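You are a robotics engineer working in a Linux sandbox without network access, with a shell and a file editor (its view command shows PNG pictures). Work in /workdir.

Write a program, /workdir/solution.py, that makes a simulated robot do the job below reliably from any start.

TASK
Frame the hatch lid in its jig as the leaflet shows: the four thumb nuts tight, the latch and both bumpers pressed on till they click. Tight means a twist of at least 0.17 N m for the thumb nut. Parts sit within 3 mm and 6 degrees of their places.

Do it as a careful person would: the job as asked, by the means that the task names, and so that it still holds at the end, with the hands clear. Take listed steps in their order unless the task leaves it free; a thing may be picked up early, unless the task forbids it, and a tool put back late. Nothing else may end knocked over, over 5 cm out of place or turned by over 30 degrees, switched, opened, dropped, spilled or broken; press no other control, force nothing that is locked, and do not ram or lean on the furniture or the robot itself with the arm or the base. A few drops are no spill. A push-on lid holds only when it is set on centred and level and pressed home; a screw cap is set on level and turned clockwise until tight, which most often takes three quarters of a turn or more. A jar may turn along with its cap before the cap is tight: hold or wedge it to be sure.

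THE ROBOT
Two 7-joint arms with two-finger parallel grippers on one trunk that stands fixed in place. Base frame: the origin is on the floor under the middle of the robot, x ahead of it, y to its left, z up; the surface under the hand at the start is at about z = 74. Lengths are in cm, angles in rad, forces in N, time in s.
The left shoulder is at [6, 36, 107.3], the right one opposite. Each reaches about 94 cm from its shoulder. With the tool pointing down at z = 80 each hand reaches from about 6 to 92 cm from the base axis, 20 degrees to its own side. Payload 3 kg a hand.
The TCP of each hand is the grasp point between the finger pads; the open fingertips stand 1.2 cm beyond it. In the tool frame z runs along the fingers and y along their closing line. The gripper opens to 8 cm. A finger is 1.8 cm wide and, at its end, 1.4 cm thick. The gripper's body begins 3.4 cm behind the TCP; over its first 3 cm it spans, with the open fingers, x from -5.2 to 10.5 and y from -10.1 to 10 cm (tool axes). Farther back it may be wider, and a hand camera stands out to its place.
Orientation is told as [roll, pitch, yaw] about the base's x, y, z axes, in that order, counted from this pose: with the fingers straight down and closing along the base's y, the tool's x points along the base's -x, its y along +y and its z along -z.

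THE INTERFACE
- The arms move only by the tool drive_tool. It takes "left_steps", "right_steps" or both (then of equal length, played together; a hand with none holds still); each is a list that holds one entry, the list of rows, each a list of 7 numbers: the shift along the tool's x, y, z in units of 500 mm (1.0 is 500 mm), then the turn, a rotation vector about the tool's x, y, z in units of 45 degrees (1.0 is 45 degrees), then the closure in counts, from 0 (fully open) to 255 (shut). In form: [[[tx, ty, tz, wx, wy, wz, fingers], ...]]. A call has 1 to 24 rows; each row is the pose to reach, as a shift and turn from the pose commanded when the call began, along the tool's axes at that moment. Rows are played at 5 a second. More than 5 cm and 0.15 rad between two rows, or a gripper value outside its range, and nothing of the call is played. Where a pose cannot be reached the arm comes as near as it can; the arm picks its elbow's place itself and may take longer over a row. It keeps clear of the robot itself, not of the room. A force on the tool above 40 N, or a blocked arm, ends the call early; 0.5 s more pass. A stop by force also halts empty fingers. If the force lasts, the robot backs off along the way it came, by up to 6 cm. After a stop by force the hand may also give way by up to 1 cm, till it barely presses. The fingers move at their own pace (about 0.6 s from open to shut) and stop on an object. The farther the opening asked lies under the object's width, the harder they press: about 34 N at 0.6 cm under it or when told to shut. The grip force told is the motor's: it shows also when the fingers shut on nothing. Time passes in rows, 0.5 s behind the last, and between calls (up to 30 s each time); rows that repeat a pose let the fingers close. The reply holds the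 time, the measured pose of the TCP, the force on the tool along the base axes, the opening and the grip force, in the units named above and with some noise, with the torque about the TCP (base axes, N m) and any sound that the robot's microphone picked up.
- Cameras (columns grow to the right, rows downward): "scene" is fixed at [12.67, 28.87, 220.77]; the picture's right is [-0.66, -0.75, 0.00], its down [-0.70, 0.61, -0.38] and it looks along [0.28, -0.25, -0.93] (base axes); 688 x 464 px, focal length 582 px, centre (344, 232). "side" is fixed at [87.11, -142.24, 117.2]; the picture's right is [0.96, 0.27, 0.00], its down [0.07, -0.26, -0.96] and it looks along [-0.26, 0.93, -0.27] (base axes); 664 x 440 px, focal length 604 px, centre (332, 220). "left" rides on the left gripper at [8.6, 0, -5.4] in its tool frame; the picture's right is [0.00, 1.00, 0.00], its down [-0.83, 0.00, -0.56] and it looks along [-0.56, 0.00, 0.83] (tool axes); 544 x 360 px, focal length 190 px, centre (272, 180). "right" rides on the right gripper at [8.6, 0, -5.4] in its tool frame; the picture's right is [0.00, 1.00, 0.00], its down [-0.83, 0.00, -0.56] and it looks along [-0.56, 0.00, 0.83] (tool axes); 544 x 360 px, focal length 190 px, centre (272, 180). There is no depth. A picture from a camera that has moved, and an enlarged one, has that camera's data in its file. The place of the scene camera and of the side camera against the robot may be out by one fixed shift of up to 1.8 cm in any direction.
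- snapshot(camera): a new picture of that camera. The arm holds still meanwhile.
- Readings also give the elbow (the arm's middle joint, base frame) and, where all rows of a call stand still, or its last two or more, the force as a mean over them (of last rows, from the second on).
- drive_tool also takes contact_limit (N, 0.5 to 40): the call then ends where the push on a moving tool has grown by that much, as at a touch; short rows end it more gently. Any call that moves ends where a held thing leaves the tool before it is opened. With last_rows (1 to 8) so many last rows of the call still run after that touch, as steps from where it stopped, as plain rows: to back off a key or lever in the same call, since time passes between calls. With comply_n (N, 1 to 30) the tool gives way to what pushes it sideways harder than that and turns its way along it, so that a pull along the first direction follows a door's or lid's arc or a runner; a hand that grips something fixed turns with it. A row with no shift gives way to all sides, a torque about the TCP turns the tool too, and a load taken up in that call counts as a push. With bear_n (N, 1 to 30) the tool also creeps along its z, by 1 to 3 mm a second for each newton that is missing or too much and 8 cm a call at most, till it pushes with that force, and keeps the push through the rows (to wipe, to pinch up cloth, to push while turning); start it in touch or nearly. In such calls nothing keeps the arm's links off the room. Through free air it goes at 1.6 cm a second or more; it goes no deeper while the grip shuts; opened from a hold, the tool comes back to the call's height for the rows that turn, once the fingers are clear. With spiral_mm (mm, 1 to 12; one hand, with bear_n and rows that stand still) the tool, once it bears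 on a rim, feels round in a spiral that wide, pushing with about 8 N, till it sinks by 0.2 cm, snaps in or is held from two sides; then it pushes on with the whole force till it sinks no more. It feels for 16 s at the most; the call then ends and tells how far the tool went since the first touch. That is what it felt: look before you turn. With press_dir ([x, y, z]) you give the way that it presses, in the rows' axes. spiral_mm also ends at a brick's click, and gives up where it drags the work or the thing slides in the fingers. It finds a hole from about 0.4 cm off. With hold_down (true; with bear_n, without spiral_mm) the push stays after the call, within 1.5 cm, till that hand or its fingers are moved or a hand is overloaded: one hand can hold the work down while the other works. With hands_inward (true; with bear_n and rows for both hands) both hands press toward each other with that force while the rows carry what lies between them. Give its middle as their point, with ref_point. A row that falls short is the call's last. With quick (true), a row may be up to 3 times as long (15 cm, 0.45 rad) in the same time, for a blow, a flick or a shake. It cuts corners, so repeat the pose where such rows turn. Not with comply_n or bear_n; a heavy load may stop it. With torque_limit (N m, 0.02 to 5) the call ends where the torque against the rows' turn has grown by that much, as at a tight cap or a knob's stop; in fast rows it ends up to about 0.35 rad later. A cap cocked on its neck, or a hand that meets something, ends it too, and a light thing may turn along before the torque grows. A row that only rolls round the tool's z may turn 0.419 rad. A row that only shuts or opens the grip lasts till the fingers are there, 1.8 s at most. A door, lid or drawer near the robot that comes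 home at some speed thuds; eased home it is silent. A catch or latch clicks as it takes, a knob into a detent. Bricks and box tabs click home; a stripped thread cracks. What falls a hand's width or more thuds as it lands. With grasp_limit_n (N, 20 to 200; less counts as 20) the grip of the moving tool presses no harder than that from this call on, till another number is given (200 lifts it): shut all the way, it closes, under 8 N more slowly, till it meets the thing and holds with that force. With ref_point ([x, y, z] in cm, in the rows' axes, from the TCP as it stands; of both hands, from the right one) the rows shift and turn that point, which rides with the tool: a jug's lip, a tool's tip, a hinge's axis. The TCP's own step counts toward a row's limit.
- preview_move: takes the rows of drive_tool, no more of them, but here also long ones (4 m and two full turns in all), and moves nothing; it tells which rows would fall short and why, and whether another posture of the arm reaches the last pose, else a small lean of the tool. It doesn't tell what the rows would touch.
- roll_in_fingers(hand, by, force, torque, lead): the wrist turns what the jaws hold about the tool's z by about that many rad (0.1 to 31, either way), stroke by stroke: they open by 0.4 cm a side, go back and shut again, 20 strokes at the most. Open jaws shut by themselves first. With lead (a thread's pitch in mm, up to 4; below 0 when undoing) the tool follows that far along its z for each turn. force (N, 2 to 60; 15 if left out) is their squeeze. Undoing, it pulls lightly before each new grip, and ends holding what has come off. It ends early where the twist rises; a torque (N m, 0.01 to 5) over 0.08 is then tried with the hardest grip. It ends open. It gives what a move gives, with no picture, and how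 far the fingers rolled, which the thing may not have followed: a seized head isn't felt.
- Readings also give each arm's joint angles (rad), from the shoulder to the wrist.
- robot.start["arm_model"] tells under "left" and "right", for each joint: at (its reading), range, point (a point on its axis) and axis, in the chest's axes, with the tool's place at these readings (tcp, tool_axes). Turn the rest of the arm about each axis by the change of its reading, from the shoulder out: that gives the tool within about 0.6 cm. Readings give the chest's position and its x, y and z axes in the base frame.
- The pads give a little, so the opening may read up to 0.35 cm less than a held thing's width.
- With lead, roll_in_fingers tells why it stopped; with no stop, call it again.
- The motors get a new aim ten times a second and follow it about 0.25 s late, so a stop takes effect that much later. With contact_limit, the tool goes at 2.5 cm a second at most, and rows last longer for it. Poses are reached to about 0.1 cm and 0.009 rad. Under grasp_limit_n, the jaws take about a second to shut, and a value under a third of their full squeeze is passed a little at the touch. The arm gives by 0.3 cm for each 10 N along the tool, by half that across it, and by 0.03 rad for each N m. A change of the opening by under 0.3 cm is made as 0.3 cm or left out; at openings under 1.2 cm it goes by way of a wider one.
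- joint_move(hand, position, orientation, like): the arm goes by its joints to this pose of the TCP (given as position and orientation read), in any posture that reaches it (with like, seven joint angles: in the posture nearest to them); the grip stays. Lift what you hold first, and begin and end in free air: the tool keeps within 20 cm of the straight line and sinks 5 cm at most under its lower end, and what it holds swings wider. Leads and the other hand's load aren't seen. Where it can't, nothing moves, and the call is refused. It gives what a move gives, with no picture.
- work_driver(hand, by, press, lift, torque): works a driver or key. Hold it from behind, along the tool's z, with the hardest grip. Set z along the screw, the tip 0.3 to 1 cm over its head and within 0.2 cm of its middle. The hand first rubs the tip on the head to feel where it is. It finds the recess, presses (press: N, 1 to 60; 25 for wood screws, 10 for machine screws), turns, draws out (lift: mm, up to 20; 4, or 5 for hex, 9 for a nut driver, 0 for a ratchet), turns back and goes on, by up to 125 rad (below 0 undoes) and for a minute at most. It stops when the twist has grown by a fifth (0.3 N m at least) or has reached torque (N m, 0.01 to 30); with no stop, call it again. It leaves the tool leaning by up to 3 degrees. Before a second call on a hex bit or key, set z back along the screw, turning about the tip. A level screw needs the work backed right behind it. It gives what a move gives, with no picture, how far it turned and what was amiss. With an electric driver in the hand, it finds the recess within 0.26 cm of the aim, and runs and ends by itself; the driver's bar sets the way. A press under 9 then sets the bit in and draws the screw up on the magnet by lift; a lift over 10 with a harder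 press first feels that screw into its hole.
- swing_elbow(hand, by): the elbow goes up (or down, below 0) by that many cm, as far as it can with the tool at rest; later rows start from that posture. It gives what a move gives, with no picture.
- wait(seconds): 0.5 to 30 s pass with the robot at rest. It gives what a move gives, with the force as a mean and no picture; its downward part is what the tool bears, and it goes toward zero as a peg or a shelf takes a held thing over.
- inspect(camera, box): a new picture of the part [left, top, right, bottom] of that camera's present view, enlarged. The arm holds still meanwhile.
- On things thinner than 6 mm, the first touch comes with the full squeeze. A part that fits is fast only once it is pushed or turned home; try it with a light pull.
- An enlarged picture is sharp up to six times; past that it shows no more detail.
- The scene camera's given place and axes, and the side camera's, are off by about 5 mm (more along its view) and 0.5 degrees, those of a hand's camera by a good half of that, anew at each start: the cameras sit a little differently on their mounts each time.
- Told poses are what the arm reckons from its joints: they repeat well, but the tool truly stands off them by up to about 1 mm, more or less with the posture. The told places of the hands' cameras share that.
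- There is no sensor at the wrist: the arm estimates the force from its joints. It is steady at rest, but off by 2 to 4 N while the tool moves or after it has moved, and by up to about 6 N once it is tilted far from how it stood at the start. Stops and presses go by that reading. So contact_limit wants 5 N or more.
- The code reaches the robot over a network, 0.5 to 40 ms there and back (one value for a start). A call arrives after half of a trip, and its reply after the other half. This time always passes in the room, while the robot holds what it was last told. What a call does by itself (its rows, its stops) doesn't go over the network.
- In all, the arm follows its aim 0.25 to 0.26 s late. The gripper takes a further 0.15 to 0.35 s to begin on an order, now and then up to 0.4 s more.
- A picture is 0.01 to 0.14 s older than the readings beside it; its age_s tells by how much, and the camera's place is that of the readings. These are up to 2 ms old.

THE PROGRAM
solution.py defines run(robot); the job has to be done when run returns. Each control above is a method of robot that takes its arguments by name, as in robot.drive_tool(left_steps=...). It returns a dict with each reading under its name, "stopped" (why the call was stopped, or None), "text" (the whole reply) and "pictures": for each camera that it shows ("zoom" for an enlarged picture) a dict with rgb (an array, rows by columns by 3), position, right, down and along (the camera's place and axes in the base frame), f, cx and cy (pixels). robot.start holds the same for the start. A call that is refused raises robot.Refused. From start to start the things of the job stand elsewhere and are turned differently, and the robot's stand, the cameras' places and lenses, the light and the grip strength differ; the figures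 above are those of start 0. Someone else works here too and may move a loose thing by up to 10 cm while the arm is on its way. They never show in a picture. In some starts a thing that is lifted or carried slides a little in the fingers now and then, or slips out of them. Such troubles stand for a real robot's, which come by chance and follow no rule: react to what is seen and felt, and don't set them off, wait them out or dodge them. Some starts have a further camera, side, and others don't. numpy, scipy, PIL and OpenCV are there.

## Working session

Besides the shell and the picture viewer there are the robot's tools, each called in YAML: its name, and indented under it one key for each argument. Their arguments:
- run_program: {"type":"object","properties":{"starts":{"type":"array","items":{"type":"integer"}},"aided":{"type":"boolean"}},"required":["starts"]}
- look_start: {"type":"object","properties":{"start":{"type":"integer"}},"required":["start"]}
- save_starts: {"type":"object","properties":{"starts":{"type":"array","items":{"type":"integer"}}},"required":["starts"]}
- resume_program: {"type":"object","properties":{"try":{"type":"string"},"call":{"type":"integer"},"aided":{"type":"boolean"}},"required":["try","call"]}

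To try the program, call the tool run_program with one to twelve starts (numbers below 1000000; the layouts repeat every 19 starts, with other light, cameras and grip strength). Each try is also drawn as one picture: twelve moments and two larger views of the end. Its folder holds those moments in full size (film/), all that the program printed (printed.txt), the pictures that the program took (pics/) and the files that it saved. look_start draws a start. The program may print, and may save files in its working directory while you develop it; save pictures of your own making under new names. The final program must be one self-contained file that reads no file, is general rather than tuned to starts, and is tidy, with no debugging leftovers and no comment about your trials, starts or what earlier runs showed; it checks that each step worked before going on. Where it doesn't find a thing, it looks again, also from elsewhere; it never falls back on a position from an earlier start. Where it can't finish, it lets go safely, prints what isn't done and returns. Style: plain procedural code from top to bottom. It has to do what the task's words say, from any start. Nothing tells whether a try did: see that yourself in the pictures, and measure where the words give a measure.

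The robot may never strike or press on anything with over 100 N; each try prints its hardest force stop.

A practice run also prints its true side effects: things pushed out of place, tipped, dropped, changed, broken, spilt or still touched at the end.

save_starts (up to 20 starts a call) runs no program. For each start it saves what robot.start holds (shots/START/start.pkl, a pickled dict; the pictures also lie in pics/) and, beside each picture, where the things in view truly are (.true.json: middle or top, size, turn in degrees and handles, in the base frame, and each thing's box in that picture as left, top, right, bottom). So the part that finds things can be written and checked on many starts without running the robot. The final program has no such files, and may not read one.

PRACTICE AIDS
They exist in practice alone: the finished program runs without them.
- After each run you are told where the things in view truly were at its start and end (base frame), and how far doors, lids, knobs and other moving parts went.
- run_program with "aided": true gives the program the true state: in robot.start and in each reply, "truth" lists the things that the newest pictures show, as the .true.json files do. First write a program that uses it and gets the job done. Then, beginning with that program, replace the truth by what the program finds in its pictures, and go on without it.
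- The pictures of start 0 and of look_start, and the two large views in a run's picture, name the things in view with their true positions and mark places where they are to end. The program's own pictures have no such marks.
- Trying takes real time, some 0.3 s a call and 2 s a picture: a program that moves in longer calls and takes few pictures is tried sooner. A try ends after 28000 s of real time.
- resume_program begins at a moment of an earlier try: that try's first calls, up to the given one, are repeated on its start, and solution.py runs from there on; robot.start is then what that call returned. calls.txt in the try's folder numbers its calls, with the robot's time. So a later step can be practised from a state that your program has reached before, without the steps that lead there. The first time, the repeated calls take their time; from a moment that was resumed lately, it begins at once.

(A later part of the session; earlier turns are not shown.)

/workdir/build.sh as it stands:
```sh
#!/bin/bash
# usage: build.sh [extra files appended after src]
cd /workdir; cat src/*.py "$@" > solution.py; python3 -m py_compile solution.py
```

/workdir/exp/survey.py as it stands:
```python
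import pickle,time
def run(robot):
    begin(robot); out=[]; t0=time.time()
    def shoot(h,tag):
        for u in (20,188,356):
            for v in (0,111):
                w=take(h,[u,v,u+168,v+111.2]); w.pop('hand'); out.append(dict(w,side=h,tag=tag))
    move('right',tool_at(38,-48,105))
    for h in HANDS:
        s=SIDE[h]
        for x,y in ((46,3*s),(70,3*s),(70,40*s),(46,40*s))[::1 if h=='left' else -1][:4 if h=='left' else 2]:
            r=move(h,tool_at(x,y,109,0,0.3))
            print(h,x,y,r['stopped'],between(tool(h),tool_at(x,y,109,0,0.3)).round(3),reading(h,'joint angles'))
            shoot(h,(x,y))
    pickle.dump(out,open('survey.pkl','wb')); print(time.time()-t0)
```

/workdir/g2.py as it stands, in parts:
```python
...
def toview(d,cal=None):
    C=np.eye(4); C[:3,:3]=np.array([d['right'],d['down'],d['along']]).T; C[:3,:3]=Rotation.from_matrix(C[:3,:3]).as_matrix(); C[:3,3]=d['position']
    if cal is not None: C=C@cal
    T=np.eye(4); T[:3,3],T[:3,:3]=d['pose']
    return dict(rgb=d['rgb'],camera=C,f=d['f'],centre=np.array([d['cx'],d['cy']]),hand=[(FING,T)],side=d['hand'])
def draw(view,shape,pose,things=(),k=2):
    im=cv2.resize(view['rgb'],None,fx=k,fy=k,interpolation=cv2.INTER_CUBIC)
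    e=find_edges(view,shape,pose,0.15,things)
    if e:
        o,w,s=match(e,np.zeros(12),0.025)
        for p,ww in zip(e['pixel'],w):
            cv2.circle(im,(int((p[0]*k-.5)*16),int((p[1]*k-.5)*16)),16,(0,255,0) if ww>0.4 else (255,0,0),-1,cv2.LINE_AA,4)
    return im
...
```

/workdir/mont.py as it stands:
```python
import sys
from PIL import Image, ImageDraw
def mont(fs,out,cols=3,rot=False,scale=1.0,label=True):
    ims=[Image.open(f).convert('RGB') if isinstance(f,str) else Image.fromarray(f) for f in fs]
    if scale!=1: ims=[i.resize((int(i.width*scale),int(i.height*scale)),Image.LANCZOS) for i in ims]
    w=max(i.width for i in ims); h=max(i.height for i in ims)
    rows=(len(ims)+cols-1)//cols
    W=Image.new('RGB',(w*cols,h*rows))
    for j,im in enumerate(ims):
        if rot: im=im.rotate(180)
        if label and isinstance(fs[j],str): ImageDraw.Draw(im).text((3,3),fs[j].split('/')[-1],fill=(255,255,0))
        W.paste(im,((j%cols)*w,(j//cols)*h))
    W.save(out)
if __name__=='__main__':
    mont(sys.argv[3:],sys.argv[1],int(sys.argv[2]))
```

run_program:
  starts: [0,1,2,3,4,5,6,7,8,9]

```text
start 0: the program ran to its end; ended at 16 s after 43 calls; force stops 0; side effects: none; picture: runs/006_start0/film.png
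truly, at the start (base frame, cm): drilled corner bracket middle [42.8, 17.5, 74.6], turned 45.0 degrees; drilled corner bracket middle [56.0, 24.6, 74.6], turned -70.0 degrees; drilled corner bracket middle [43.1, 28.6, 74.6], turned 169.0 degrees; drilled corner bracket middle [68.9, 18.1, 74.6], turned -94.0 degrees; long frame tube middle [73.5, -24.0, 74.6], turned 174.0 degrees; short frame tube middle [72.7, 43.8, 74.6], turned -173.0 degrees; cross rib middle [80.0, -39.0, 74.6], turned -106.0 degrees; corner gusset middle [46.2, 41.8, 74.6], turned -21.0 degrees; long frame tube middle [64.4, -60.5, 74.6], turned -41.0 degrees; short frame tube middle [78.9, 0.6, 74.6], turned 166.0 degrees; cross rib middle [62.9, -35.0, 74.6], turned -173.0 degrees; corner gusset middle [66.8, 32.2, 74.6], turned 59.0 degrees; lid hinge middle [40.5, -4.0, 75.3], turned -92.0 degrees; slam latch middle [70.1, -42.9, 75.4], turned -162.0 degrees; thumb nut middle [56.8, -27.6, 74.9], turned 58.0 degrees; thumb nut middle [50.9, -26.9, 74.9], turned 117.0 degrees
truly, at the end (base frame, cm): drilled corner bracket middle [42.8, 17.5, 74.6], turned 45.0 degrees; drilled corner bracket middle [56.0, 24.6, 74.6], turned -70.0 degrees; drilled corner bracket middle [43.1, 28.6, 74.6], turned 169.0 degrees; drilled corner bracket middle [68.9, 18.1, 74.6], turned -94.0 degrees; long frame tube middle [73.5, -24.0, 74.6], turned 174.0 degrees; short frame tube middle [72.7, 43.8, 74.6], turned -173.0 degrees; cross rib middle [80.0, -39.0, 74.6], turned -106.0 degrees; corner gusset middle [46.2, 41.8, 74.6], turned -21.0 degrees; long frame tube middle [64.4, -60.5, 74.6], turned -41.0 degrees; short frame tube middle [78.9, 0.6, 74.6], turned 166.0 degrees; cross rib middle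 [62.9, -35.0, 74.6], turned -173.0 degrees; corner gusset middle [66.8, 32.2, 74.6], turned 59.0 degrees; lid hinge middle [40.5, -4.0, 75.3], turned -92.0 degrees; slam latch middle [70.1, -42.9, 75.4], turned -162.0 degrees; thumb nut middle [56.8, -27.6, 74.9], turned 58.0 degrees; thumb nut middle [50.9, -26.9, 74.9], turned 117.0 degrees
left 46 3 None [-0.04  -0.02   0.029 -0.001  0.002  0.004] [0.489 0.042 0.14  1.936 0.171 1.41  0.585]
left 70 3 None [-1.155  0.059 -0.462  0.003  0.    -0.007] [0.414 0.965 0.094 0.494 0.059 1.951 0.487]
left 70 40 None [-0.09   0.05  -0.081 -0.001 -0.004  0.002] [-0.01   0.504 -0.063  1.269  0.009  1.67  -0.07 ]
left 46 40 None [-0.077  0.11  -0.055 -0.001  0.002  0.002] [-0.01  -0.274 -0.07   2.276 -0.04   1.435 -0.061]
right 46 -40 None [-0.06   0.07  -0.008 -0.002  0.003 -0.003] [-0.049 -0.274 -0.035  2.276 -0.037  1.433 -0.068]
right 70 -40 None [ 0.013 -0.06   0.025  0.002 -0.007  0.007] [-0.04   0.513 -0.023  1.255 -0.007  1.681 -0.068]
17.42336916923523

start 1: the program ran to its end; ended at 18 s after 43 calls; force stops 0; side effects: none; picture: runs/006_start1/film.png
truly, at the start (base frame, cm): drilled corner bracket middle [61.5, 47.1, 74.6], turned 122.0 degrees; drilled corner bracket middle [57.7, 29.0, 74.6], turned -85.0 degrees; drilled corner bracket middle [85.9, 39.3, 74.6], turned -43.0 degrees; drilled corner bracket middle [75.9, 17.2, 74.6], turned -5.0 degrees; long frame tube middle [72.6, -21.7, 74.6], turned -169.0 degrees; short frame tube middle [42.8, 28.0, 74.6], turned -166.0 degrees; cross rib middle [61.1, -23.3, 74.6], turned 80.0 degrees; corner gusset middle [73.9, 56.9, 74.6], turned -88.0 degrees; long frame tube middle [76.9, 3.7, 74.6], turned 71.0 degrees; short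 frame tube middle [42.8, 50.7, 74.6], turned -178.0 degrees; cross rib middle [82.6, -32.3, 74.6], turned -124.0 degrees; corner gusset middle [74.9, 29.8, 74.6], turned 161.0 degrees; lid hinge middle [43.4, 7.4, 75.3], turned -98.0 degrees; slam latch middle [42.8, -38.6, 75.4], turned 9.0 degrees; thumb nut middle [37.4, 3.2, 74.9], turned 11.0 degrees; thumb nut middle [55.4, -26.8, 74.9], turned 59.0 degrees
truly, at the end (base frame, cm): drilled corner bracket middle [61.5, 47.1, 74.6], turned 122.0 degrees; drilled corner bracket middle [57.7, 29.0, 74.6], turned -85.0 degrees; drilled corner bracket middle [85.9, 39.3, 74.6], turned -43.0 degrees; drilled corner bracket middle [75.9, 17.2, 74.6], turned -5.0 degrees; long frame tube middle [72.6, -21.7, 74.6], turned -169.0 degrees; short frame tube middle [42.8, 28.0, 74.6], turned -166.0 degrees; cross rib middle [61.1, -23.3, 74.6], turned 80.0 degrees; corner gusset middle [73.9, 56.9, 74.6], turned -88.0 degrees; long frame tube middle [76.9, 3.7, 74.6], turned 71.0 degrees; short frame tube middle [42.8, 50.7, 74.6], turned -178.0 degrees; cross rib middle [82.6, -32.3, 74.6], turned -124.0 degrees; corner gusset middle [74.9, 29.8, 74.6], turned 161.0 degrees; lid hinge middle [43.4, 7.4, 75.3], turned -98.0 degrees; slam latch middle [42.8, -38.6, 75.4], turned 9.0 degrees; thumb nut middle [37.4, 3.2, 74.9], turned 11.0 degrees; thumb nut middle [55.4, -26.8, 74.9], turned 59.0 degrees
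left 46 3 None [-0.065  0.02   0.043 -0.001  0.002 -0.002] [0.316 0.044 0.316 1.934 0.164 1.41  0.585]
left 70 3 None [-1.016e+00 -1.510e-01 -6.020e-01  1.000e-03 -4.000e-03  2.000e-03] [ 0.375  0.983  0.216  0.476 -0.033  1.958  0.513]
left 70 40 None [-0.037 -0.     0.02   0.002  0.002  0.   ] [-0.115  0.506  0.082  1.267 -0.052  1.669 -0.035]
left 46 40 None [-0.018 -0.01   0.026  0.002  0.003  0.   ] [-0.148 -0.272  0.058  2.274 -0.014  1.435 -0.093]
right 46 -40 None [-0.139  0.161 -0.021  0.003  0.004 -0.004] [ 0.028 -0.276 -0.112  2.278 -0.051  1.436 -0.056]
right 70 -40 None [ 0.035 -0.24  -0.042  0.001  0.001  0.005] [ 0.017  0.508 -0.099  1.267  0.024  1.667 -0.082]
18.798022031784058

start 2: the program ran to its end; ended at 14 s after 43 calls; force stops 0; side effects: none; picture: runs/006_start2/film.png
truly, at the start (base frame, cm): drilled corner bracket middle [58.3, 45.4, 74.6], turned 83.0 degrees; drilled corner bracket middle [72.7, 25.7, 74.6], turned 91.0 degrees; drilled corner bracket middle [67.8, 35.3, 74.6], turned -163.0 degrees; drilled corner bracket middle [76.9, 51.4, 74.6], turned 159.0 degrees; long frame tube middle [75.7, -19.2, 74.6], turned 0.0 degrees; short frame tube middle [57.1, 27.9, 74.6], turned -178.0 degrees; cross rib middle [89.4, -18.9, 74.6], turned -81.0 degrees; corner gusset middle [56.9, 35.1, 74.6], turned 147.0 degrees; long frame tube middle [64.0, -27.3, 74.6], turned -178.0 degrees; short frame tube middle [56.8, 21.4, 74.6], turned -120.0 degrees; cross rib middle [70.0, -33.0, 74.6], turned 15.0 degrees; corner gusset middle [82.9, 36.0, 74.6], turned 148.0 degrees; lid hinge middle [48.4, 1.0, 75.3], turned 88.0 degrees; slam latch middle [62.2, -15.8, 75.4], turned 19.0 degrees; thumb nut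 middle [90.7, -32.4, 74.9], turned 142.0 degrees; thumb nut middle [57.4, 2.8, 74.9], turned -172.0 degrees
truly, at the end (base frame, cm): drilled corner bracket middle [58.3, 45.4, 74.6], turned 83.0 degrees; drilled corner bracket middle [72.7, 25.7, 74.6], turned 91.0 degrees; drilled corner bracket middle [67.8, 35.3, 74.6], turned -163.0 degrees; drilled corner bracket middle [76.9, 51.4, 74.6], turned 159.0 degrees; long frame tube middle [75.7, -19.2, 74.6], turned 0.0 degrees; short frame tube middle [57.1, 27.9, 74.6], turned -178.0 degrees; cross rib middle [89.4, -18.9, 74.6], turned -81.0 degrees; corner gusset middle [56.9, 35.1, 74.6], turned 147.0 degrees; long frame tube middle [64.0, -27.3, 74.6], turned -178.0 degrees; short frame tube middle [56.8, 21.4, 74.6], turned -120.0 degrees; cross rib middle [70.0, -33.0, 74.6], turned 15.0 degrees; corner gusset middle [82.9, 36.0, 74.6], turned 148.0 degrees; lid hinge middle [48.4, 1.0, 75.3], turned 88.0 degrees; slam latch middle [62.2, -15.8, 75.4], turned 19.0 degrees; thumb nut middle [90.7, -32.4, 74.9], turned 142.0 degrees; thumb nut middle [57.4, 2.8, 74.9], turned -172.0 degrees
left 46 3 None [ 0.002 -0.     0.063  0.001  0.002 -0.002] [0.428 0.045 0.201 1.93  0.166 1.414 0.581]
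left 70 3 None [-1.071e+00 -1.490e-01 -5.300e-01 -1.000e-03 -0.000e+00 -2.000e-03] [0.396 0.941 0.129 0.545 0.037 1.927 0.492]
left 70 40 None [-0.177 -0.03   0.029 -0.003 -0.    -0.002] [-0.044  0.503 -0.019  1.271 -0.007  1.67  -0.065]
left 46 40 None [-0.047  0.13  -0.055  0.004 -0.     0.009] [-0.051 -0.271 -0.03   2.274 -0.037  1.436 -0.059]
right 46 -40 None [ 0.078 -0.03  -0.049 -0.003 -0.    -0.005] [-0.054 -0.267 -0.03   2.272 -0.033  1.436 -0.068]
right 70 -40 None [-0.013 -0.03  -0.025  0.004  0.002  0.005] [-0.044  0.504 -0.017  1.267 -0.005  1.669 -0.065]
16.797457933425903

start 3: the program ran to its end; ended at 15 s after 43 calls; force stops 0; side effects: none; picture: runs/006_start3/film.png
truly, at the start (base frame, cm): drilled corner bracket middle [50.7, 30.8, 74.6], turned -78.0 degrees; drilled corner bracket middle [82.1, 33.9, 74.6], turned -133.0 degrees; drilled corner bracket middle [60.2, 40.8, 74.6], turned 88.0 degrees; drilled corner bracket middle [68.3, 47.4, 74.6], turned -3.0 degrees; long frame tube middle [64.4, -11.6, 74.6], turned 20.0 degrees; short frame tube middle [60.8, 28.4, 74.6], turned -35.0 degrees; cross rib middle [60.1, -34.1, 74.6], turned 20.0 degrees; corner gusset middle [71.0, 36.0, 74.6], turned 4.0 degrees; long frame tube middle [82.4, 10.3, 74.6], turned 111.0 degrees; short frame tube middle [84.4, 23.3, 74.6], turned 118.0 degrees; cross rib middle [79.5, -33.3, 74.6], turned 154.0 degrees; corner gusset middle [76.6, 59.6, 74.6], turned -156.0 degrees; lid hinge middle [48.6, 11.5, 75.3], turned -79.0 degrees; slam latch middle [64.9, -24.5, 75.4], turned -47.0 degrees; thumb nut middle [69.5, -45.1, 74.9], turned 95.0 degrees; thumb nut middle [49.7, -23.4, 74.9], turned -131.0 degrees
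truly, at the end (base frame, cm): drilled corner bracket middle [50.7, 30.8, 74.6], turned -78.0 degrees; drilled corner bracket middle [82.1, 33.9, 74.6], turned -133.0 degrees; drilled corner bracket middle [60.2, 40.8, 74.6], turned 88.0 degrees; drilled corner bracket middle [68.3, 47.4, 74.6], turned -3.0 degrees; long frame tube middle [64.4, -11.6, 74.6], turned 20.0 degrees; short frame tube middle [60.8, 28.4, 74.6], turned -35.0 degrees; cross rib middle [60.1, -34.1, 74.6], turned 20.0 degrees; corner gusset middle [71.0, 36.0, 74.6], turned 4.0 degrees; long frame tube middle [82.4, 10.3, 74.6], turned 111.0 degrees; short frame tube middle [84.4, 23.3, 74.6], turned 118.0 degrees; cross rib middle [79.5, -33.3, 74.6], turned 154.0 degrees; corner gusset middle [76.6, 59.6, 74.6], turned -156.0 degrees; lid hinge middle [48.6, 11.5, 75.3], turned -79.0 degrees; slam latch middle [64.9, -24.5, 75.4], turned -47.0 degrees; thumb nut middle [69.5, -45.1, 74.9], turned 95.0 degrees; thumb nut middle [49.7, -23.4, 74.9], turned -131.0 degrees
left 46 3 None [-0.028 -0.07   0.023  0.004  0.002  0.   ] [0.271 0.045 0.361 1.932 0.159 1.412 0.59 ]
left 70 3 None [-1.016 -0.163 -0.57  -0.003 -0.004  0.002] [ 0.36   0.972  0.255  0.499 -0.059  1.948  0.52 ]
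left 70 40 None [-0.031 -0.01   0.032 -0.004  0.003 -0.002] [-0.143  0.506  0.119  1.269 -0.061  1.667 -0.03 ]
left 46 40 None [-0.035  0.02   0.01   0.003 -0.     0.002] [-0.183 -0.271  0.091  2.272 -0.009  1.438 -0.096]
right 46 -40 None [ 0.052 -0.     0.068  0.003  0.    -0.002] [ 0.12  -0.272 -0.192  2.267 -0.066  1.442 -0.037]
right 70 -40 None [-0.019 -0.07  -0.006  0.     0.     0.   ] [ 0.077  0.511 -0.185  1.267  0.061  1.669 -0.101]
18.063305854797363

start 4: the program ran to its end; ended at 15 s after 43 calls; force stops 0; side effects: none; picture: runs/006_start4/film.png
truly, at the start (base frame, cm): drilled corner bracket middle [71.4, 30.7, 74.6], turned 134.0 degrees; drilled corner bracket middle [60.4, 24.2, 74.6], turned -178.0 degrees; drilled corner bracket middle [77.1, 42.1, 74.6], turned -156.0 degrees; drilled corner bracket middle [47.8, 23.0, 74.6], turned -155.0 degrees; long frame tube middle [77.3, 3.2, 74.6], turned 99.0 degrees; short frame tube middle [60.7, 31.9, 74.6], turned 25.0 degrees; cross rib middle [49.9, -24.6, 74.6], turned -51.0 degrees; corner gusset middle [59.3, 40.2, 74.6], turned -81.0 degrees; long frame tube middle [69.3, -22.5, 74.6], turned 19.0 degrees; short frame tube middle [50.8, 50.5, 74.6], turned 39.0 degrees; cross rib middle [87.4, -25.6, 74.6], turned 158.0 degrees; corner gusset middle [45.0, 35.1, 74.6], turned 20.0 degrees; lid hinge middle [45.4, -0.6, 75.3], turned -89.0 degrees; slam latch middle [78.6, -51.8, 75.4], turned 64.0 degrees; thumb nut middle [53.3, -37.5, 74.9], turned -168.0 degrees; thumb nut middle [61.8, -30.5, 74.9], turned -98.0 degrees
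truly, at the end (base frame, cm): drilled corner bracket middle [71.4, 30.7, 74.6], turned 134.0 degrees; drilled corner bracket middle [60.4, 24.2, 74.6], turned -178.0 degrees; drilled corner bracket middle [77.1, 42.1, 74.6], turned -156.0 degrees; drilled corner bracket middle [47.8, 23.0, 74.6], turned -155.0 degrees; long frame tube middle [77.3, 3.2, 74.6], turned 99.0 degrees; short frame tube middle [60.7, 31.9, 74.6], turned 25.0 degrees; cross rib middle [49.9, -24.6, 74.6], turned -51.0 degrees; corner gusset middle [59.3, 40.2, 74.6], turned -81.0 degrees; long frame tube middle [69.3, -22.5, 74.6], turned 19.0 degrees; short frame tube middle [50.8, 50.5, 74.6], turned 39.0 degrees; cross rib middle [87.4, -25.6, 74.6], turned 158.0 degrees; corner gusset middle [45.0, 35.1, 74.6], turned 20.0 degrees; lid hinge middle [45.4, -0.6, 75.3], turned -89.0 degrees; slam latch middle [78.6, -51.8, 75.4], turned 64.0 degrees; thumb nut middle [53.3, -37.5, 74.9], turned -168.0 degrees; thumb nut middle [61.8, -30.5, 74.9], turned -98.0 degrees
left 46 3 None [-0.06   0.03  -0.008  0.003  0.005  0.002] [0.431 0.044 0.201 1.934 0.164 1.41  0.588]
left 70 3 None [-0.988 -0.203 -0.46  -0.006  0.001 -0.   ] [0.391 0.929 0.134 0.569 0.038 1.913 0.494]
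left 70 40 None [-0.016 -0.01   0.016  0.    -0.004  0.   ] [-0.045  0.51  -0.016  1.258 -0.01   1.676 -0.061]
left 46 40 None [ 0.002  0.04  -0.041  0.002  0.     0.   ] [-0.054 -0.271 -0.028  2.274 -0.033  1.438 -0.072]
right 46 -40 None [-0.113  0.07   0.028 -0.001  0.002  0.004] [-0.007 -0.274 -0.075  2.274 -0.044  1.438 -0.068]
right 70 -40 None [-0.022  0.13   0.004  0.003 -0.004 -0.003] [-0.012  0.51  -0.066  1.262  0.012  1.674 -0.072]
17.43551754951477

start 5: the program ran to its end; ended at 15 s after 43 calls; force stops 0; side effects: none; picture: runs/006_start5/film.png
truly, at the start (base frame, cm): drilled corner bracket middle [59.4, 45.0, 74.6], turned 51.0 degrees; drilled corner bracket middle [75.1, 20.6, 74.6], turned 133.0 degrees; drilled corner bracket middle [81.9, 36.0, 74.6], turned -1.0 degrees; drilled corner bracket middle [47.0, 32.2, 74.6], turned 16.0 degrees; long frame tube middle [70.7, -19.8, 74.6], turned -9.0 degrees; short frame tube middle [61.3, 35.6, 74.6], turned -127.0 degrees; cross rib middle [83.1, -7.8, 74.6], turned 74.0 degrees; corner gusset middle [48.9, 21.2, 74.6], turned 172.0 degrees; long frame tube middle [49.3, -24.0, 74.6], turned 48.0 degrees; short frame tube middle [60.6, 23.4, 74.6], turned -75.0 degrees; cross rib middle [74.7, -46.9, 74.6], turned -154.0 degrees; corner gusset middle [71.7, 33.2, 74.6], turned 59.0 degrees; lid hinge middle [47.3, -0.4, 75.3], turned -88.0 degrees; slam latch middle [60.9, -39.9, 75.4], turned -126.0 degrees; thumb nut middle [79.3, -30.2, 74.9], turned -152.0 degrees; thumb nut middle [52.0, 2.0, 74.9], turned 1.0 degrees
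truly, at the end (base frame, cm): drilled corner bracket middle [59.4, 45.0, 74.6], turned 51.0 degrees; drilled corner bracket middle [75.1, 20.6, 74.6], turned 133.0 degrees; drilled corner bracket middle [81.9, 36.0, 74.6], turned -1.0 degrees; drilled corner bracket middle [47.0, 32.2, 74.6], turned 16.0 degrees; long frame tube middle [70.7, -19.8, 74.6], turned -9.0 degrees; short frame tube middle [61.3, 35.6, 74.6], turned -127.0 degrees; cross rib middle [83.1, -7.8, 74.6], turned 74.0 degrees; corner gusset middle [48.9, 21.2, 74.6], turned 172.0 degrees; long frame tube middle [49.3, -24.0, 74.6], turned 48.0 degrees; short frame tube middle [60.6, 23.4, 74.6], turned -75.0 degrees; cross rib middle [74.7, -46.9, 74.6], turned -154.0 degrees; corner gusset middle [71.7, 33.2, 74.6], turned 59.0 degrees; lid hinge middle [47.3, -0.4, 75.3], turned -88.0 degrees; slam latch middle [60.9, -39.9, 75.4], turned -126.0 degrees; thumb nut middle [79.3, -30.2, 74.9], turned -152.0 degrees; thumb nut middle [52.0, 2.0, 74.9], turned 1.0 degrees
left 46 3 None [-0.073 -0.    -0.002 -0.002  0.    -0.   ] [0.433 0.044 0.195 1.934 0.171 1.412 0.583]
left 70 3 None [-1.128 -0.031 -0.414 -0.003 -0.002  0.   ] [0.412 0.99  0.094 0.452 0.065 1.969 0.494]
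left 70 40 None [ 0.016 -0.03   0.151  0.003  0.001  0.   ] [-0.035  0.508 -0.03   1.258 -0.007  1.674 -0.063]
left 46 40 None [-0.025  0.01   0.013  0.005  0.003  0.   ] [-0.042 -0.272 -0.04   2.274 -0.038  1.436 -0.068]
right 46 -40 None [-0.052  0.09  -0.036  0.002  0.005  0.   ] [-0.005 -0.274 -0.079  2.278 -0.042  1.433 -0.065]
right 70 -40 None [ 0.032  0.03  -0.136  0.003 -0.004 -0.   ] [-0.009  0.511 -0.068  1.262  0.014  1.674 -0.073]
16.022881746292114

start 6: the program ran to its end; ended at 14 s after 43 calls; force stops 0; side effects: none; picture: runs/006_start6/film.png
truly, at the start (base frame, cm): drilled corner bracket middle [53.3, 30.1, 74.6], turned 3.0 degrees; drilled corner bracket middle [37.0, 39.0, 74.6], turned -7.0 degrees; drilled corner bracket middle [75.1, 38.2, 74.6], turned 66.0 degrees; drilled corner bracket middle [63.3, 34.4, 74.6], turned -30.0 degrees; long frame tube middle [64.7, 2.0, 74.6], turned 81.0 degrees; short frame tube middle [32.6, 29.3, 74.6], turned 162.0 degrees; cross rib middle [38.3, -42.3, 74.6], turned 36.0 degrees; corner gusset middle [39.1, 57.5, 74.6], turned 101.0 degrees; long frame tube middle [63.9, -18.2, 74.6], turned 144.0 degrees; short frame tube middle [31.0, 16.9, 74.6], turned -130.0 degrees; cross rib middle [55.1, -29.9, 74.6], turned -3.0 degrees; corner gusset middle [54.2, 46.4, 74.6], turned 153.0 degrees; lid hinge middle [32.9, -8.5, 75.3], turned 103.0 degrees; slam latch middle [50.9, -35.8, 75.4], turned -110.0 degrees; thumb nut middle [36.5, -32.6, 74.9], turned 12.0 degrees; thumb nut middle [47.5, -13.6, 74.9], turned -4.0 degrees
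truly, at the end (base frame, cm): drilled corner bracket middle [53.3, 30.1, 74.6], turned 3.0 degrees; drilled corner bracket middle [37.0, 39.0, 74.6], turned -7.0 degrees; drilled corner bracket middle [75.1, 38.2, 74.6], turned 66.0 degrees; drilled corner bracket middle [63.3, 34.4, 74.6], turned -30.0 degrees; long frame tube middle [64.7, 2.0, 74.6], turned 81.0 degrees; short frame tube middle [32.6, 29.3, 74.6], turned 162.0 degrees; cross rib middle [38.3, -42.3, 74.6], turned 36.0 degrees; corner gusset middle [39.1, 57.5, 74.6], turned 101.0 degrees; long frame tube middle [63.9, -18.2, 74.6], turned 144.0 degrees; short frame tube middle [31.0, 16.9, 74.6], turned -130.0 degrees; cross rib middle [55.1, -29.9, 74.6], turned -3.0 degrees; corner gusset middle [54.2, 46.4, 74.6], turned 153.0 degrees; lid hinge middle [32.9, -8.5, 75.3], turned 103.0 degrees; slam latch middle [50.9, -35.8, 75.4], turned -110.0 degrees; thumb nut middle [36.5, -32.6, 74.9], turned 12.0 degrees; thumb nut middle [47.5, -13.6, 74.9], turned -4.0 degrees
left 46 3 None [-0.01   0.01  -0.003  0.003  0.001 -0.002] [0.37  0.045 0.26  1.932 0.164 1.412 0.585]
left 70 3 None [-1.116e+00 -1.490e-01 -4.890e-01 -1.000e-03  2.000e-03 -2.000e-03] [0.377 0.92  0.178 0.586 0.002 1.908 0.503]
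left 70 40 None [-0.162  0.    -0.019 -0.003 -0.    -0.002] [-0.08   0.501  0.03   1.274 -0.026  1.667 -0.051]
left 46 40 None [-0.01   0.1    0.028 -0.003  0.002  0.009] [-0.099 -0.271  0.01   2.272 -0.021  1.438 -0.075]
right 46 -40 None [ 0.001 -0.02   0.032 -0.001  0.     0.002] [-2.000e-03 -2.710e-01 -7.900e-02  2.272e+00 -4.400e-02  1.438e+00
 -6.300e-02]
right 70 -40 None [-0.002  0.12   0.073  0.     0.     0.   ] [-0.009  0.508 -0.07   1.262  0.012  1.672 -0.075]
17.472565174102783

start 7: the program ran to its end; ended at 14 s after 43 calls; force stops 0; side effects: none; picture: runs/006_start7/film.png
truly, at the start (base frame, cm): drilled corner bracket middle [74.2, 26.6, 74.6], turned 41.0 degrees; drilled corner bracket middle [65.5, 54.0, 74.6], turned -60.0 degrees; drilled corner bracket middle [83.8, 21.0, 74.6], turned -13.0 degrees; drilled corner bracket middle [80.9, 43.5, 74.6], turned -57.0 degrees; long frame tube middle [72.7, -21.8, 74.6], turned -5.0 degrees; short frame tube middle [83.8, 8.0, 74.6], turned 79.0 degrees; cross rib middle [87.0, -39.9, 74.6], turned 61.0 degrees; corner gusset middle [60.6, 33.7, 74.6], turned 147.0 degrees; long frame tube middle [74.9, -27.9, 74.6], turned -173.0 degrees; short frame tube middle [49.4, 24.8, 74.6], turned 2.0 degrees; cross rib middle [58.7, -40.0, 74.6], turned -79.0 degrees; corner gusset middle [49.7, 39.5, 74.6], turned -77.0 degrees; lid hinge middle [47.7, 4.4, 75.3], turned 90.0 degrees; slam latch middle [77.9, -35.5, 75.4], turned 169.0 degrees; thumb nut middle [65.0, -33.7, 74.9], turned -92.0 degrees; thumb nut middle [46.9, -34.1, 74.9], turned -102.0 degrees
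truly, at the end (base frame, cm): drilled corner bracket middle [74.2, 26.6, 74.6], turned 41.0 degrees; drilled corner bracket middle [65.5, 54.0, 74.6], turned -60.0 degrees; drilled corner bracket middle [83.8, 21.0, 74.6], turned -13.0 degrees; drilled corner bracket middle [80.9, 43.5, 74.6], turned -57.0 degrees; long frame tube middle [72.7, -21.8, 74.6], turned -5.0 degrees; short frame tube middle [83.8, 8.0, 74.6], turned 79.0 degrees; cross rib middle [87.0, -39.9, 74.6], turned 61.0 degrees; corner gusset middle [60.6, 33.7, 74.6], turned 147.0 degrees; long frame tube middle [74.9, -27.9, 74.6], turned -173.0 degrees; short frame tube middle [49.4, 24.8, 74.6], turned 2.0 degrees; cross rib middle [58.7, -40.0, 74.6], turned -79.0 degrees; corner gusset middle [49.7, 39.5, 74.6], turned -77.0 degrees; lid hinge middle [47.7, 4.4, 75.3], turned 90.0 degrees; slam latch middle [77.9, -35.5, 75.4], turned 169.0 degrees; thumb nut middle [65.0, -33.7, 74.9], turned -92.0 degrees; thumb nut middle [46.9, -34.1, 74.9], turned -102.0 degrees
left 46 3 None [-0.073  0.05  -0.002 -0.001 -0.    -0.002] [0.445 0.044 0.183 1.934 0.171 1.412 0.581]
left 70 3 None [-1.01e+00 -2.31e-01 -5.22e-01  1.00e-03 -0.00e+00  2.00e-03] [0.401 0.941 0.113 0.545 0.047 1.927 0.492]
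left 70 40 None [-0.068  0.04   0.052  0.001  0.002 -0.002] [-0.03   0.503 -0.037  1.269 -0.002  1.667 -0.066]
left 46 40 None [ 0.008  0.1   -0.06   0.002  0.005  0.   ] [-0.035 -0.272 -0.047  2.276 -0.037  1.431 -0.068]
right 46 -40 None [-0.029 -0.02  -0.009 -0.004  0.003 -0.004] [-0.028 -0.272 -0.054  2.276 -0.04   1.435 -0.063]
right 70 -40 None [ 0.056  0.001 -0.045  0.006 -0.004  0.01 ] [-0.028  0.513 -0.042  1.257  0.005  1.676 -0.077]
16.353062868118286

start 8: the program ran to its end; ended at 16 s after 43 calls; force stops 0; side effects: none; picture: runs/006_start8/film.png
truly, at the start (base frame, cm): drilled corner bracket middle [41.5, 33.1, 74.6], turned 66.0 degrees; drilled corner bracket middle [65.0, 28.4, 74.6], turned 28.0 degrees; drilled corner bracket middle [66.4, 49.1, 74.6], turned -11.0 degrees; drilled corner bracket middle [61.1, 1.3, 74.6], turned 179.0 degrees; long frame tube middle [63.0, -12.0, 74.6], turned 85.0 degrees; short frame tube middle [28.8, 31.3, 74.6], turned 150.0 degrees; cross rib middle [27.4, -20.2, 74.6], turned -117.0 degrees; corner gusset middle [35.4, 48.5, 74.6], turned -105.0 degrees; long frame tube middle [48.9, -22.2, 74.6], turned -1.0 degrees; short frame tube middle [53.1, 24.8, 74.6], turned -48.0 degrees; cross rib middle [52.1, -34.5, 74.6], turned -14.0 degrees; corner gusset middle [51.6, 35.2, 74.6], turned -68.0 degrees; lid hinge middle [29.1, 10.1, 75.3], turned -91.0 degrees; slam latch middle [60.2, -48.9, 75.4], turned -28.0 degrees; thumb nut middle [37.3, -50.8, 74.9], turned 45.0 degrees; thumb nut middle [37.8, -39.8, 74.9], turned -2.0 degrees
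truly, at the end (base frame, cm): drilled corner bracket middle [41.5, 33.1, 74.6], turned 66.0 degrees; drilled corner bracket middle [65.0, 28.4, 74.6], turned 28.0 degrees; drilled corner bracket middle [66.4, 49.1, 74.6], turned -11.0 degrees; drilled corner bracket middle [61.1, 1.3, 74.6], turned 179.0 degrees; long frame tube middle [63.0, -12.0, 74.6], turned 85.0 degrees; short frame tube middle [28.8, 31.3, 74.6], turned 150.0 degrees; cross rib middle [27.4, -20.2, 74.6], turned -117.0 degrees; corner gusset middle [35.4, 48.5, 74.6], turned -105.0 degrees; long frame tube middle [48.9, -22.2, 74.6], turned -1.0 degrees; short frame tube middle [53.1, 24.8, 74.6], turned -48.0 degrees; cross rib middle [52.1, -34.5, 74.6], turned -14.0 degrees; corner gusset middle [51.6, 35.2, 74.6], turned -68.0 degrees; lid hinge middle [29.1, 10.1, 75.3], turned -91.0 degrees; slam latch middle [60.2, -48.9, 75.4], turned -28.0 degrees; thumb nut middle [37.3, -50.8, 74.9], turned 45.0 degrees; thumb nut middle [37.8, -39.8, 74.9], turned -2.0 degrees
left 46 3 None [-0.024  0.02   0.045  0.003 -0.     0.002] [0.37  0.047 0.262 1.93  0.162 1.415 0.588]
left 70 3 None [-0.954 -0.04  -0.438 -0.004  0.003 -0.002] [0.393 0.997 0.162 0.445 0.009 1.967 0.501]
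left 70 40 None [-0.036 -0.01   0.083 -0.002 -0.002 -0.002] [-0.075  0.508  0.023  1.26  -0.024  1.676 -0.054]
left 46 40 None [ 0.019  0.01  -0.13   0.001  0.    -0.002] [-0.093 -0.271  0.005  2.276 -0.024  1.433 -0.082]
right 46 -40 None [-0.121  0.18  -0.079  0.001  0.001 -0.003] [ 0.012 -0.276 -0.096  2.278 -0.049  1.436 -0.059]
right 70 -40 None [-0.113 -0.131 -0.004 -0.002 -0.004  0.007] [ 0.005  0.506 -0.084  1.265  0.017  1.674 -0.08 ]
17.86004376411438

start 9: the program ran to its end; ended at 17 s after 43 calls; force stops 0; side effects: none; picture: runs/006_start9/film.png
truly, at the start (base frame, cm): drilled corner bracket middle [83.7, 28.1, 74.6], turned 49.0 degrees; drilled corner bracket middle [83.3, 48.1, 74.6], turned 167.0 degrees; drilled corner bracket middle [84.7, 11.4, 74.6], turned -80.0 degrees; drilled corner bracket middle [88.0, 37.5, 74.6], turned -93.0 degrees; long frame tube middle [63.6, -10.8, 74.6], turned -3.0 degrees; short frame tube middle [56.4, 42.0, 74.6], turned 21.0 degrees; cross rib middle [74.1, -14.7, 74.6], turned 178.0 degrees; corner gusset middle [67.9, 56.7, 74.6], turned -13.0 degrees; long frame tube middle [57.2, -21.4, 74.6], turned -120.0 degrees; short frame tube middle [53.3, 31.4, 74.6], turned 179.0 degrees; cross rib middle [85.9, -23.6, 74.6], turned -17.0 degrees; corner gusset middle [68.3, 36.2, 74.6], turned -27.0 degrees; lid hinge middle [46.1, 26.0, 75.3], turned 88.0 degrees; slam latch middle [83.8, -9.4, 75.4], turned 69.0 degrees; thumb nut middle [71.6, -36.2, 74.9], turned -122.0 degrees; thumb nut middle [55.9, -40.2, 74.9], turned -104.0 degrees
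truly, at the end (base frame, cm): drilled corner bracket middle [83.7, 28.1, 74.6], turned 49.0 degrees; drilled corner bracket middle [83.3, 48.1, 74.6], turned 167.0 degrees; drilled corner bracket middle [84.7, 11.4, 74.6], turned -80.0 degrees; drilled corner bracket middle [88.0, 37.5, 74.6], turned -93.0 degrees; long frame tube middle [63.6, -10.8, 74.6], turned -3.0 degrees; short frame tube middle [56.4, 42.0, 74.6], turned 21.0 degrees; cross rib middle [74.1, -14.7, 74.6], turned 178.0 degrees; corner gusset middle [67.9, 56.7, 74.6], turned -13.0 degrees; long frame tube middle [57.2, -21.4, 74.6], turned -120.0 degrees; short frame tube middle [53.3, 31.4, 74.6], turned 179.0 degrees; cross rib middle [85.9, -23.6, 74.6], turned -17.0 degrees; corner gusset middle [68.3, 36.2, 74.6], turned -27.0 degrees; lid hinge middle [46.1, 26.0, 75.3], turned 88.0 degrees; slam latch middle [83.8, -9.4, 75.4], turned 69.0 degrees; thumb nut middle [71.6, -36.2, 74.9], turned -122.0 degrees; thumb nut middle [55.9, -40.2, 74.9], turned -104.0 degrees
left 46 3 None [-0.025 -0.03   0.013  0.001  0.003  0.002] [0.326 0.044 0.304 1.934 0.162 1.41  0.588]
left 70 3 None [-1.069e+00 -6.500e-02 -4.680e-01 -1.000e-03 -1.000e-03  4.000e-03] [ 0.384  0.995  0.201  0.449 -0.023  1.969  0.513]
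left 70 40 None [ 0.126 -0.05  -0.002 -0.002 -0.004 -0.003] [-0.094  0.517  0.052  1.25  -0.037  1.679 -0.047]
left 46 40 None [ 0.128 -0.01  -0.076  0.001  0.003 -0.004] [-0.12  -0.267  0.031  2.274 -0.019  1.431 -0.089]
right 46 -40 None [-0.051  0.09  -0.005 -0.003  0.005  0.004] [-2.000e-03 -2.760e-01 -7.900e-02  2.276e+00 -4.700e-02  1.435e+00
 -6.600e-02]
right 70 -40 None [ 0.017  0.07   0.047 -0.001  0.002 -0.007] [-0.007  0.508 -0.07   1.262  0.01   1.67  -0.068]
18.152166604995728
```

```bash
cd /workdir
sed -i '/print(h,x,y/d' exp/survey.py; ./build.sh exp/survey.py
```

```text
(no output)
```

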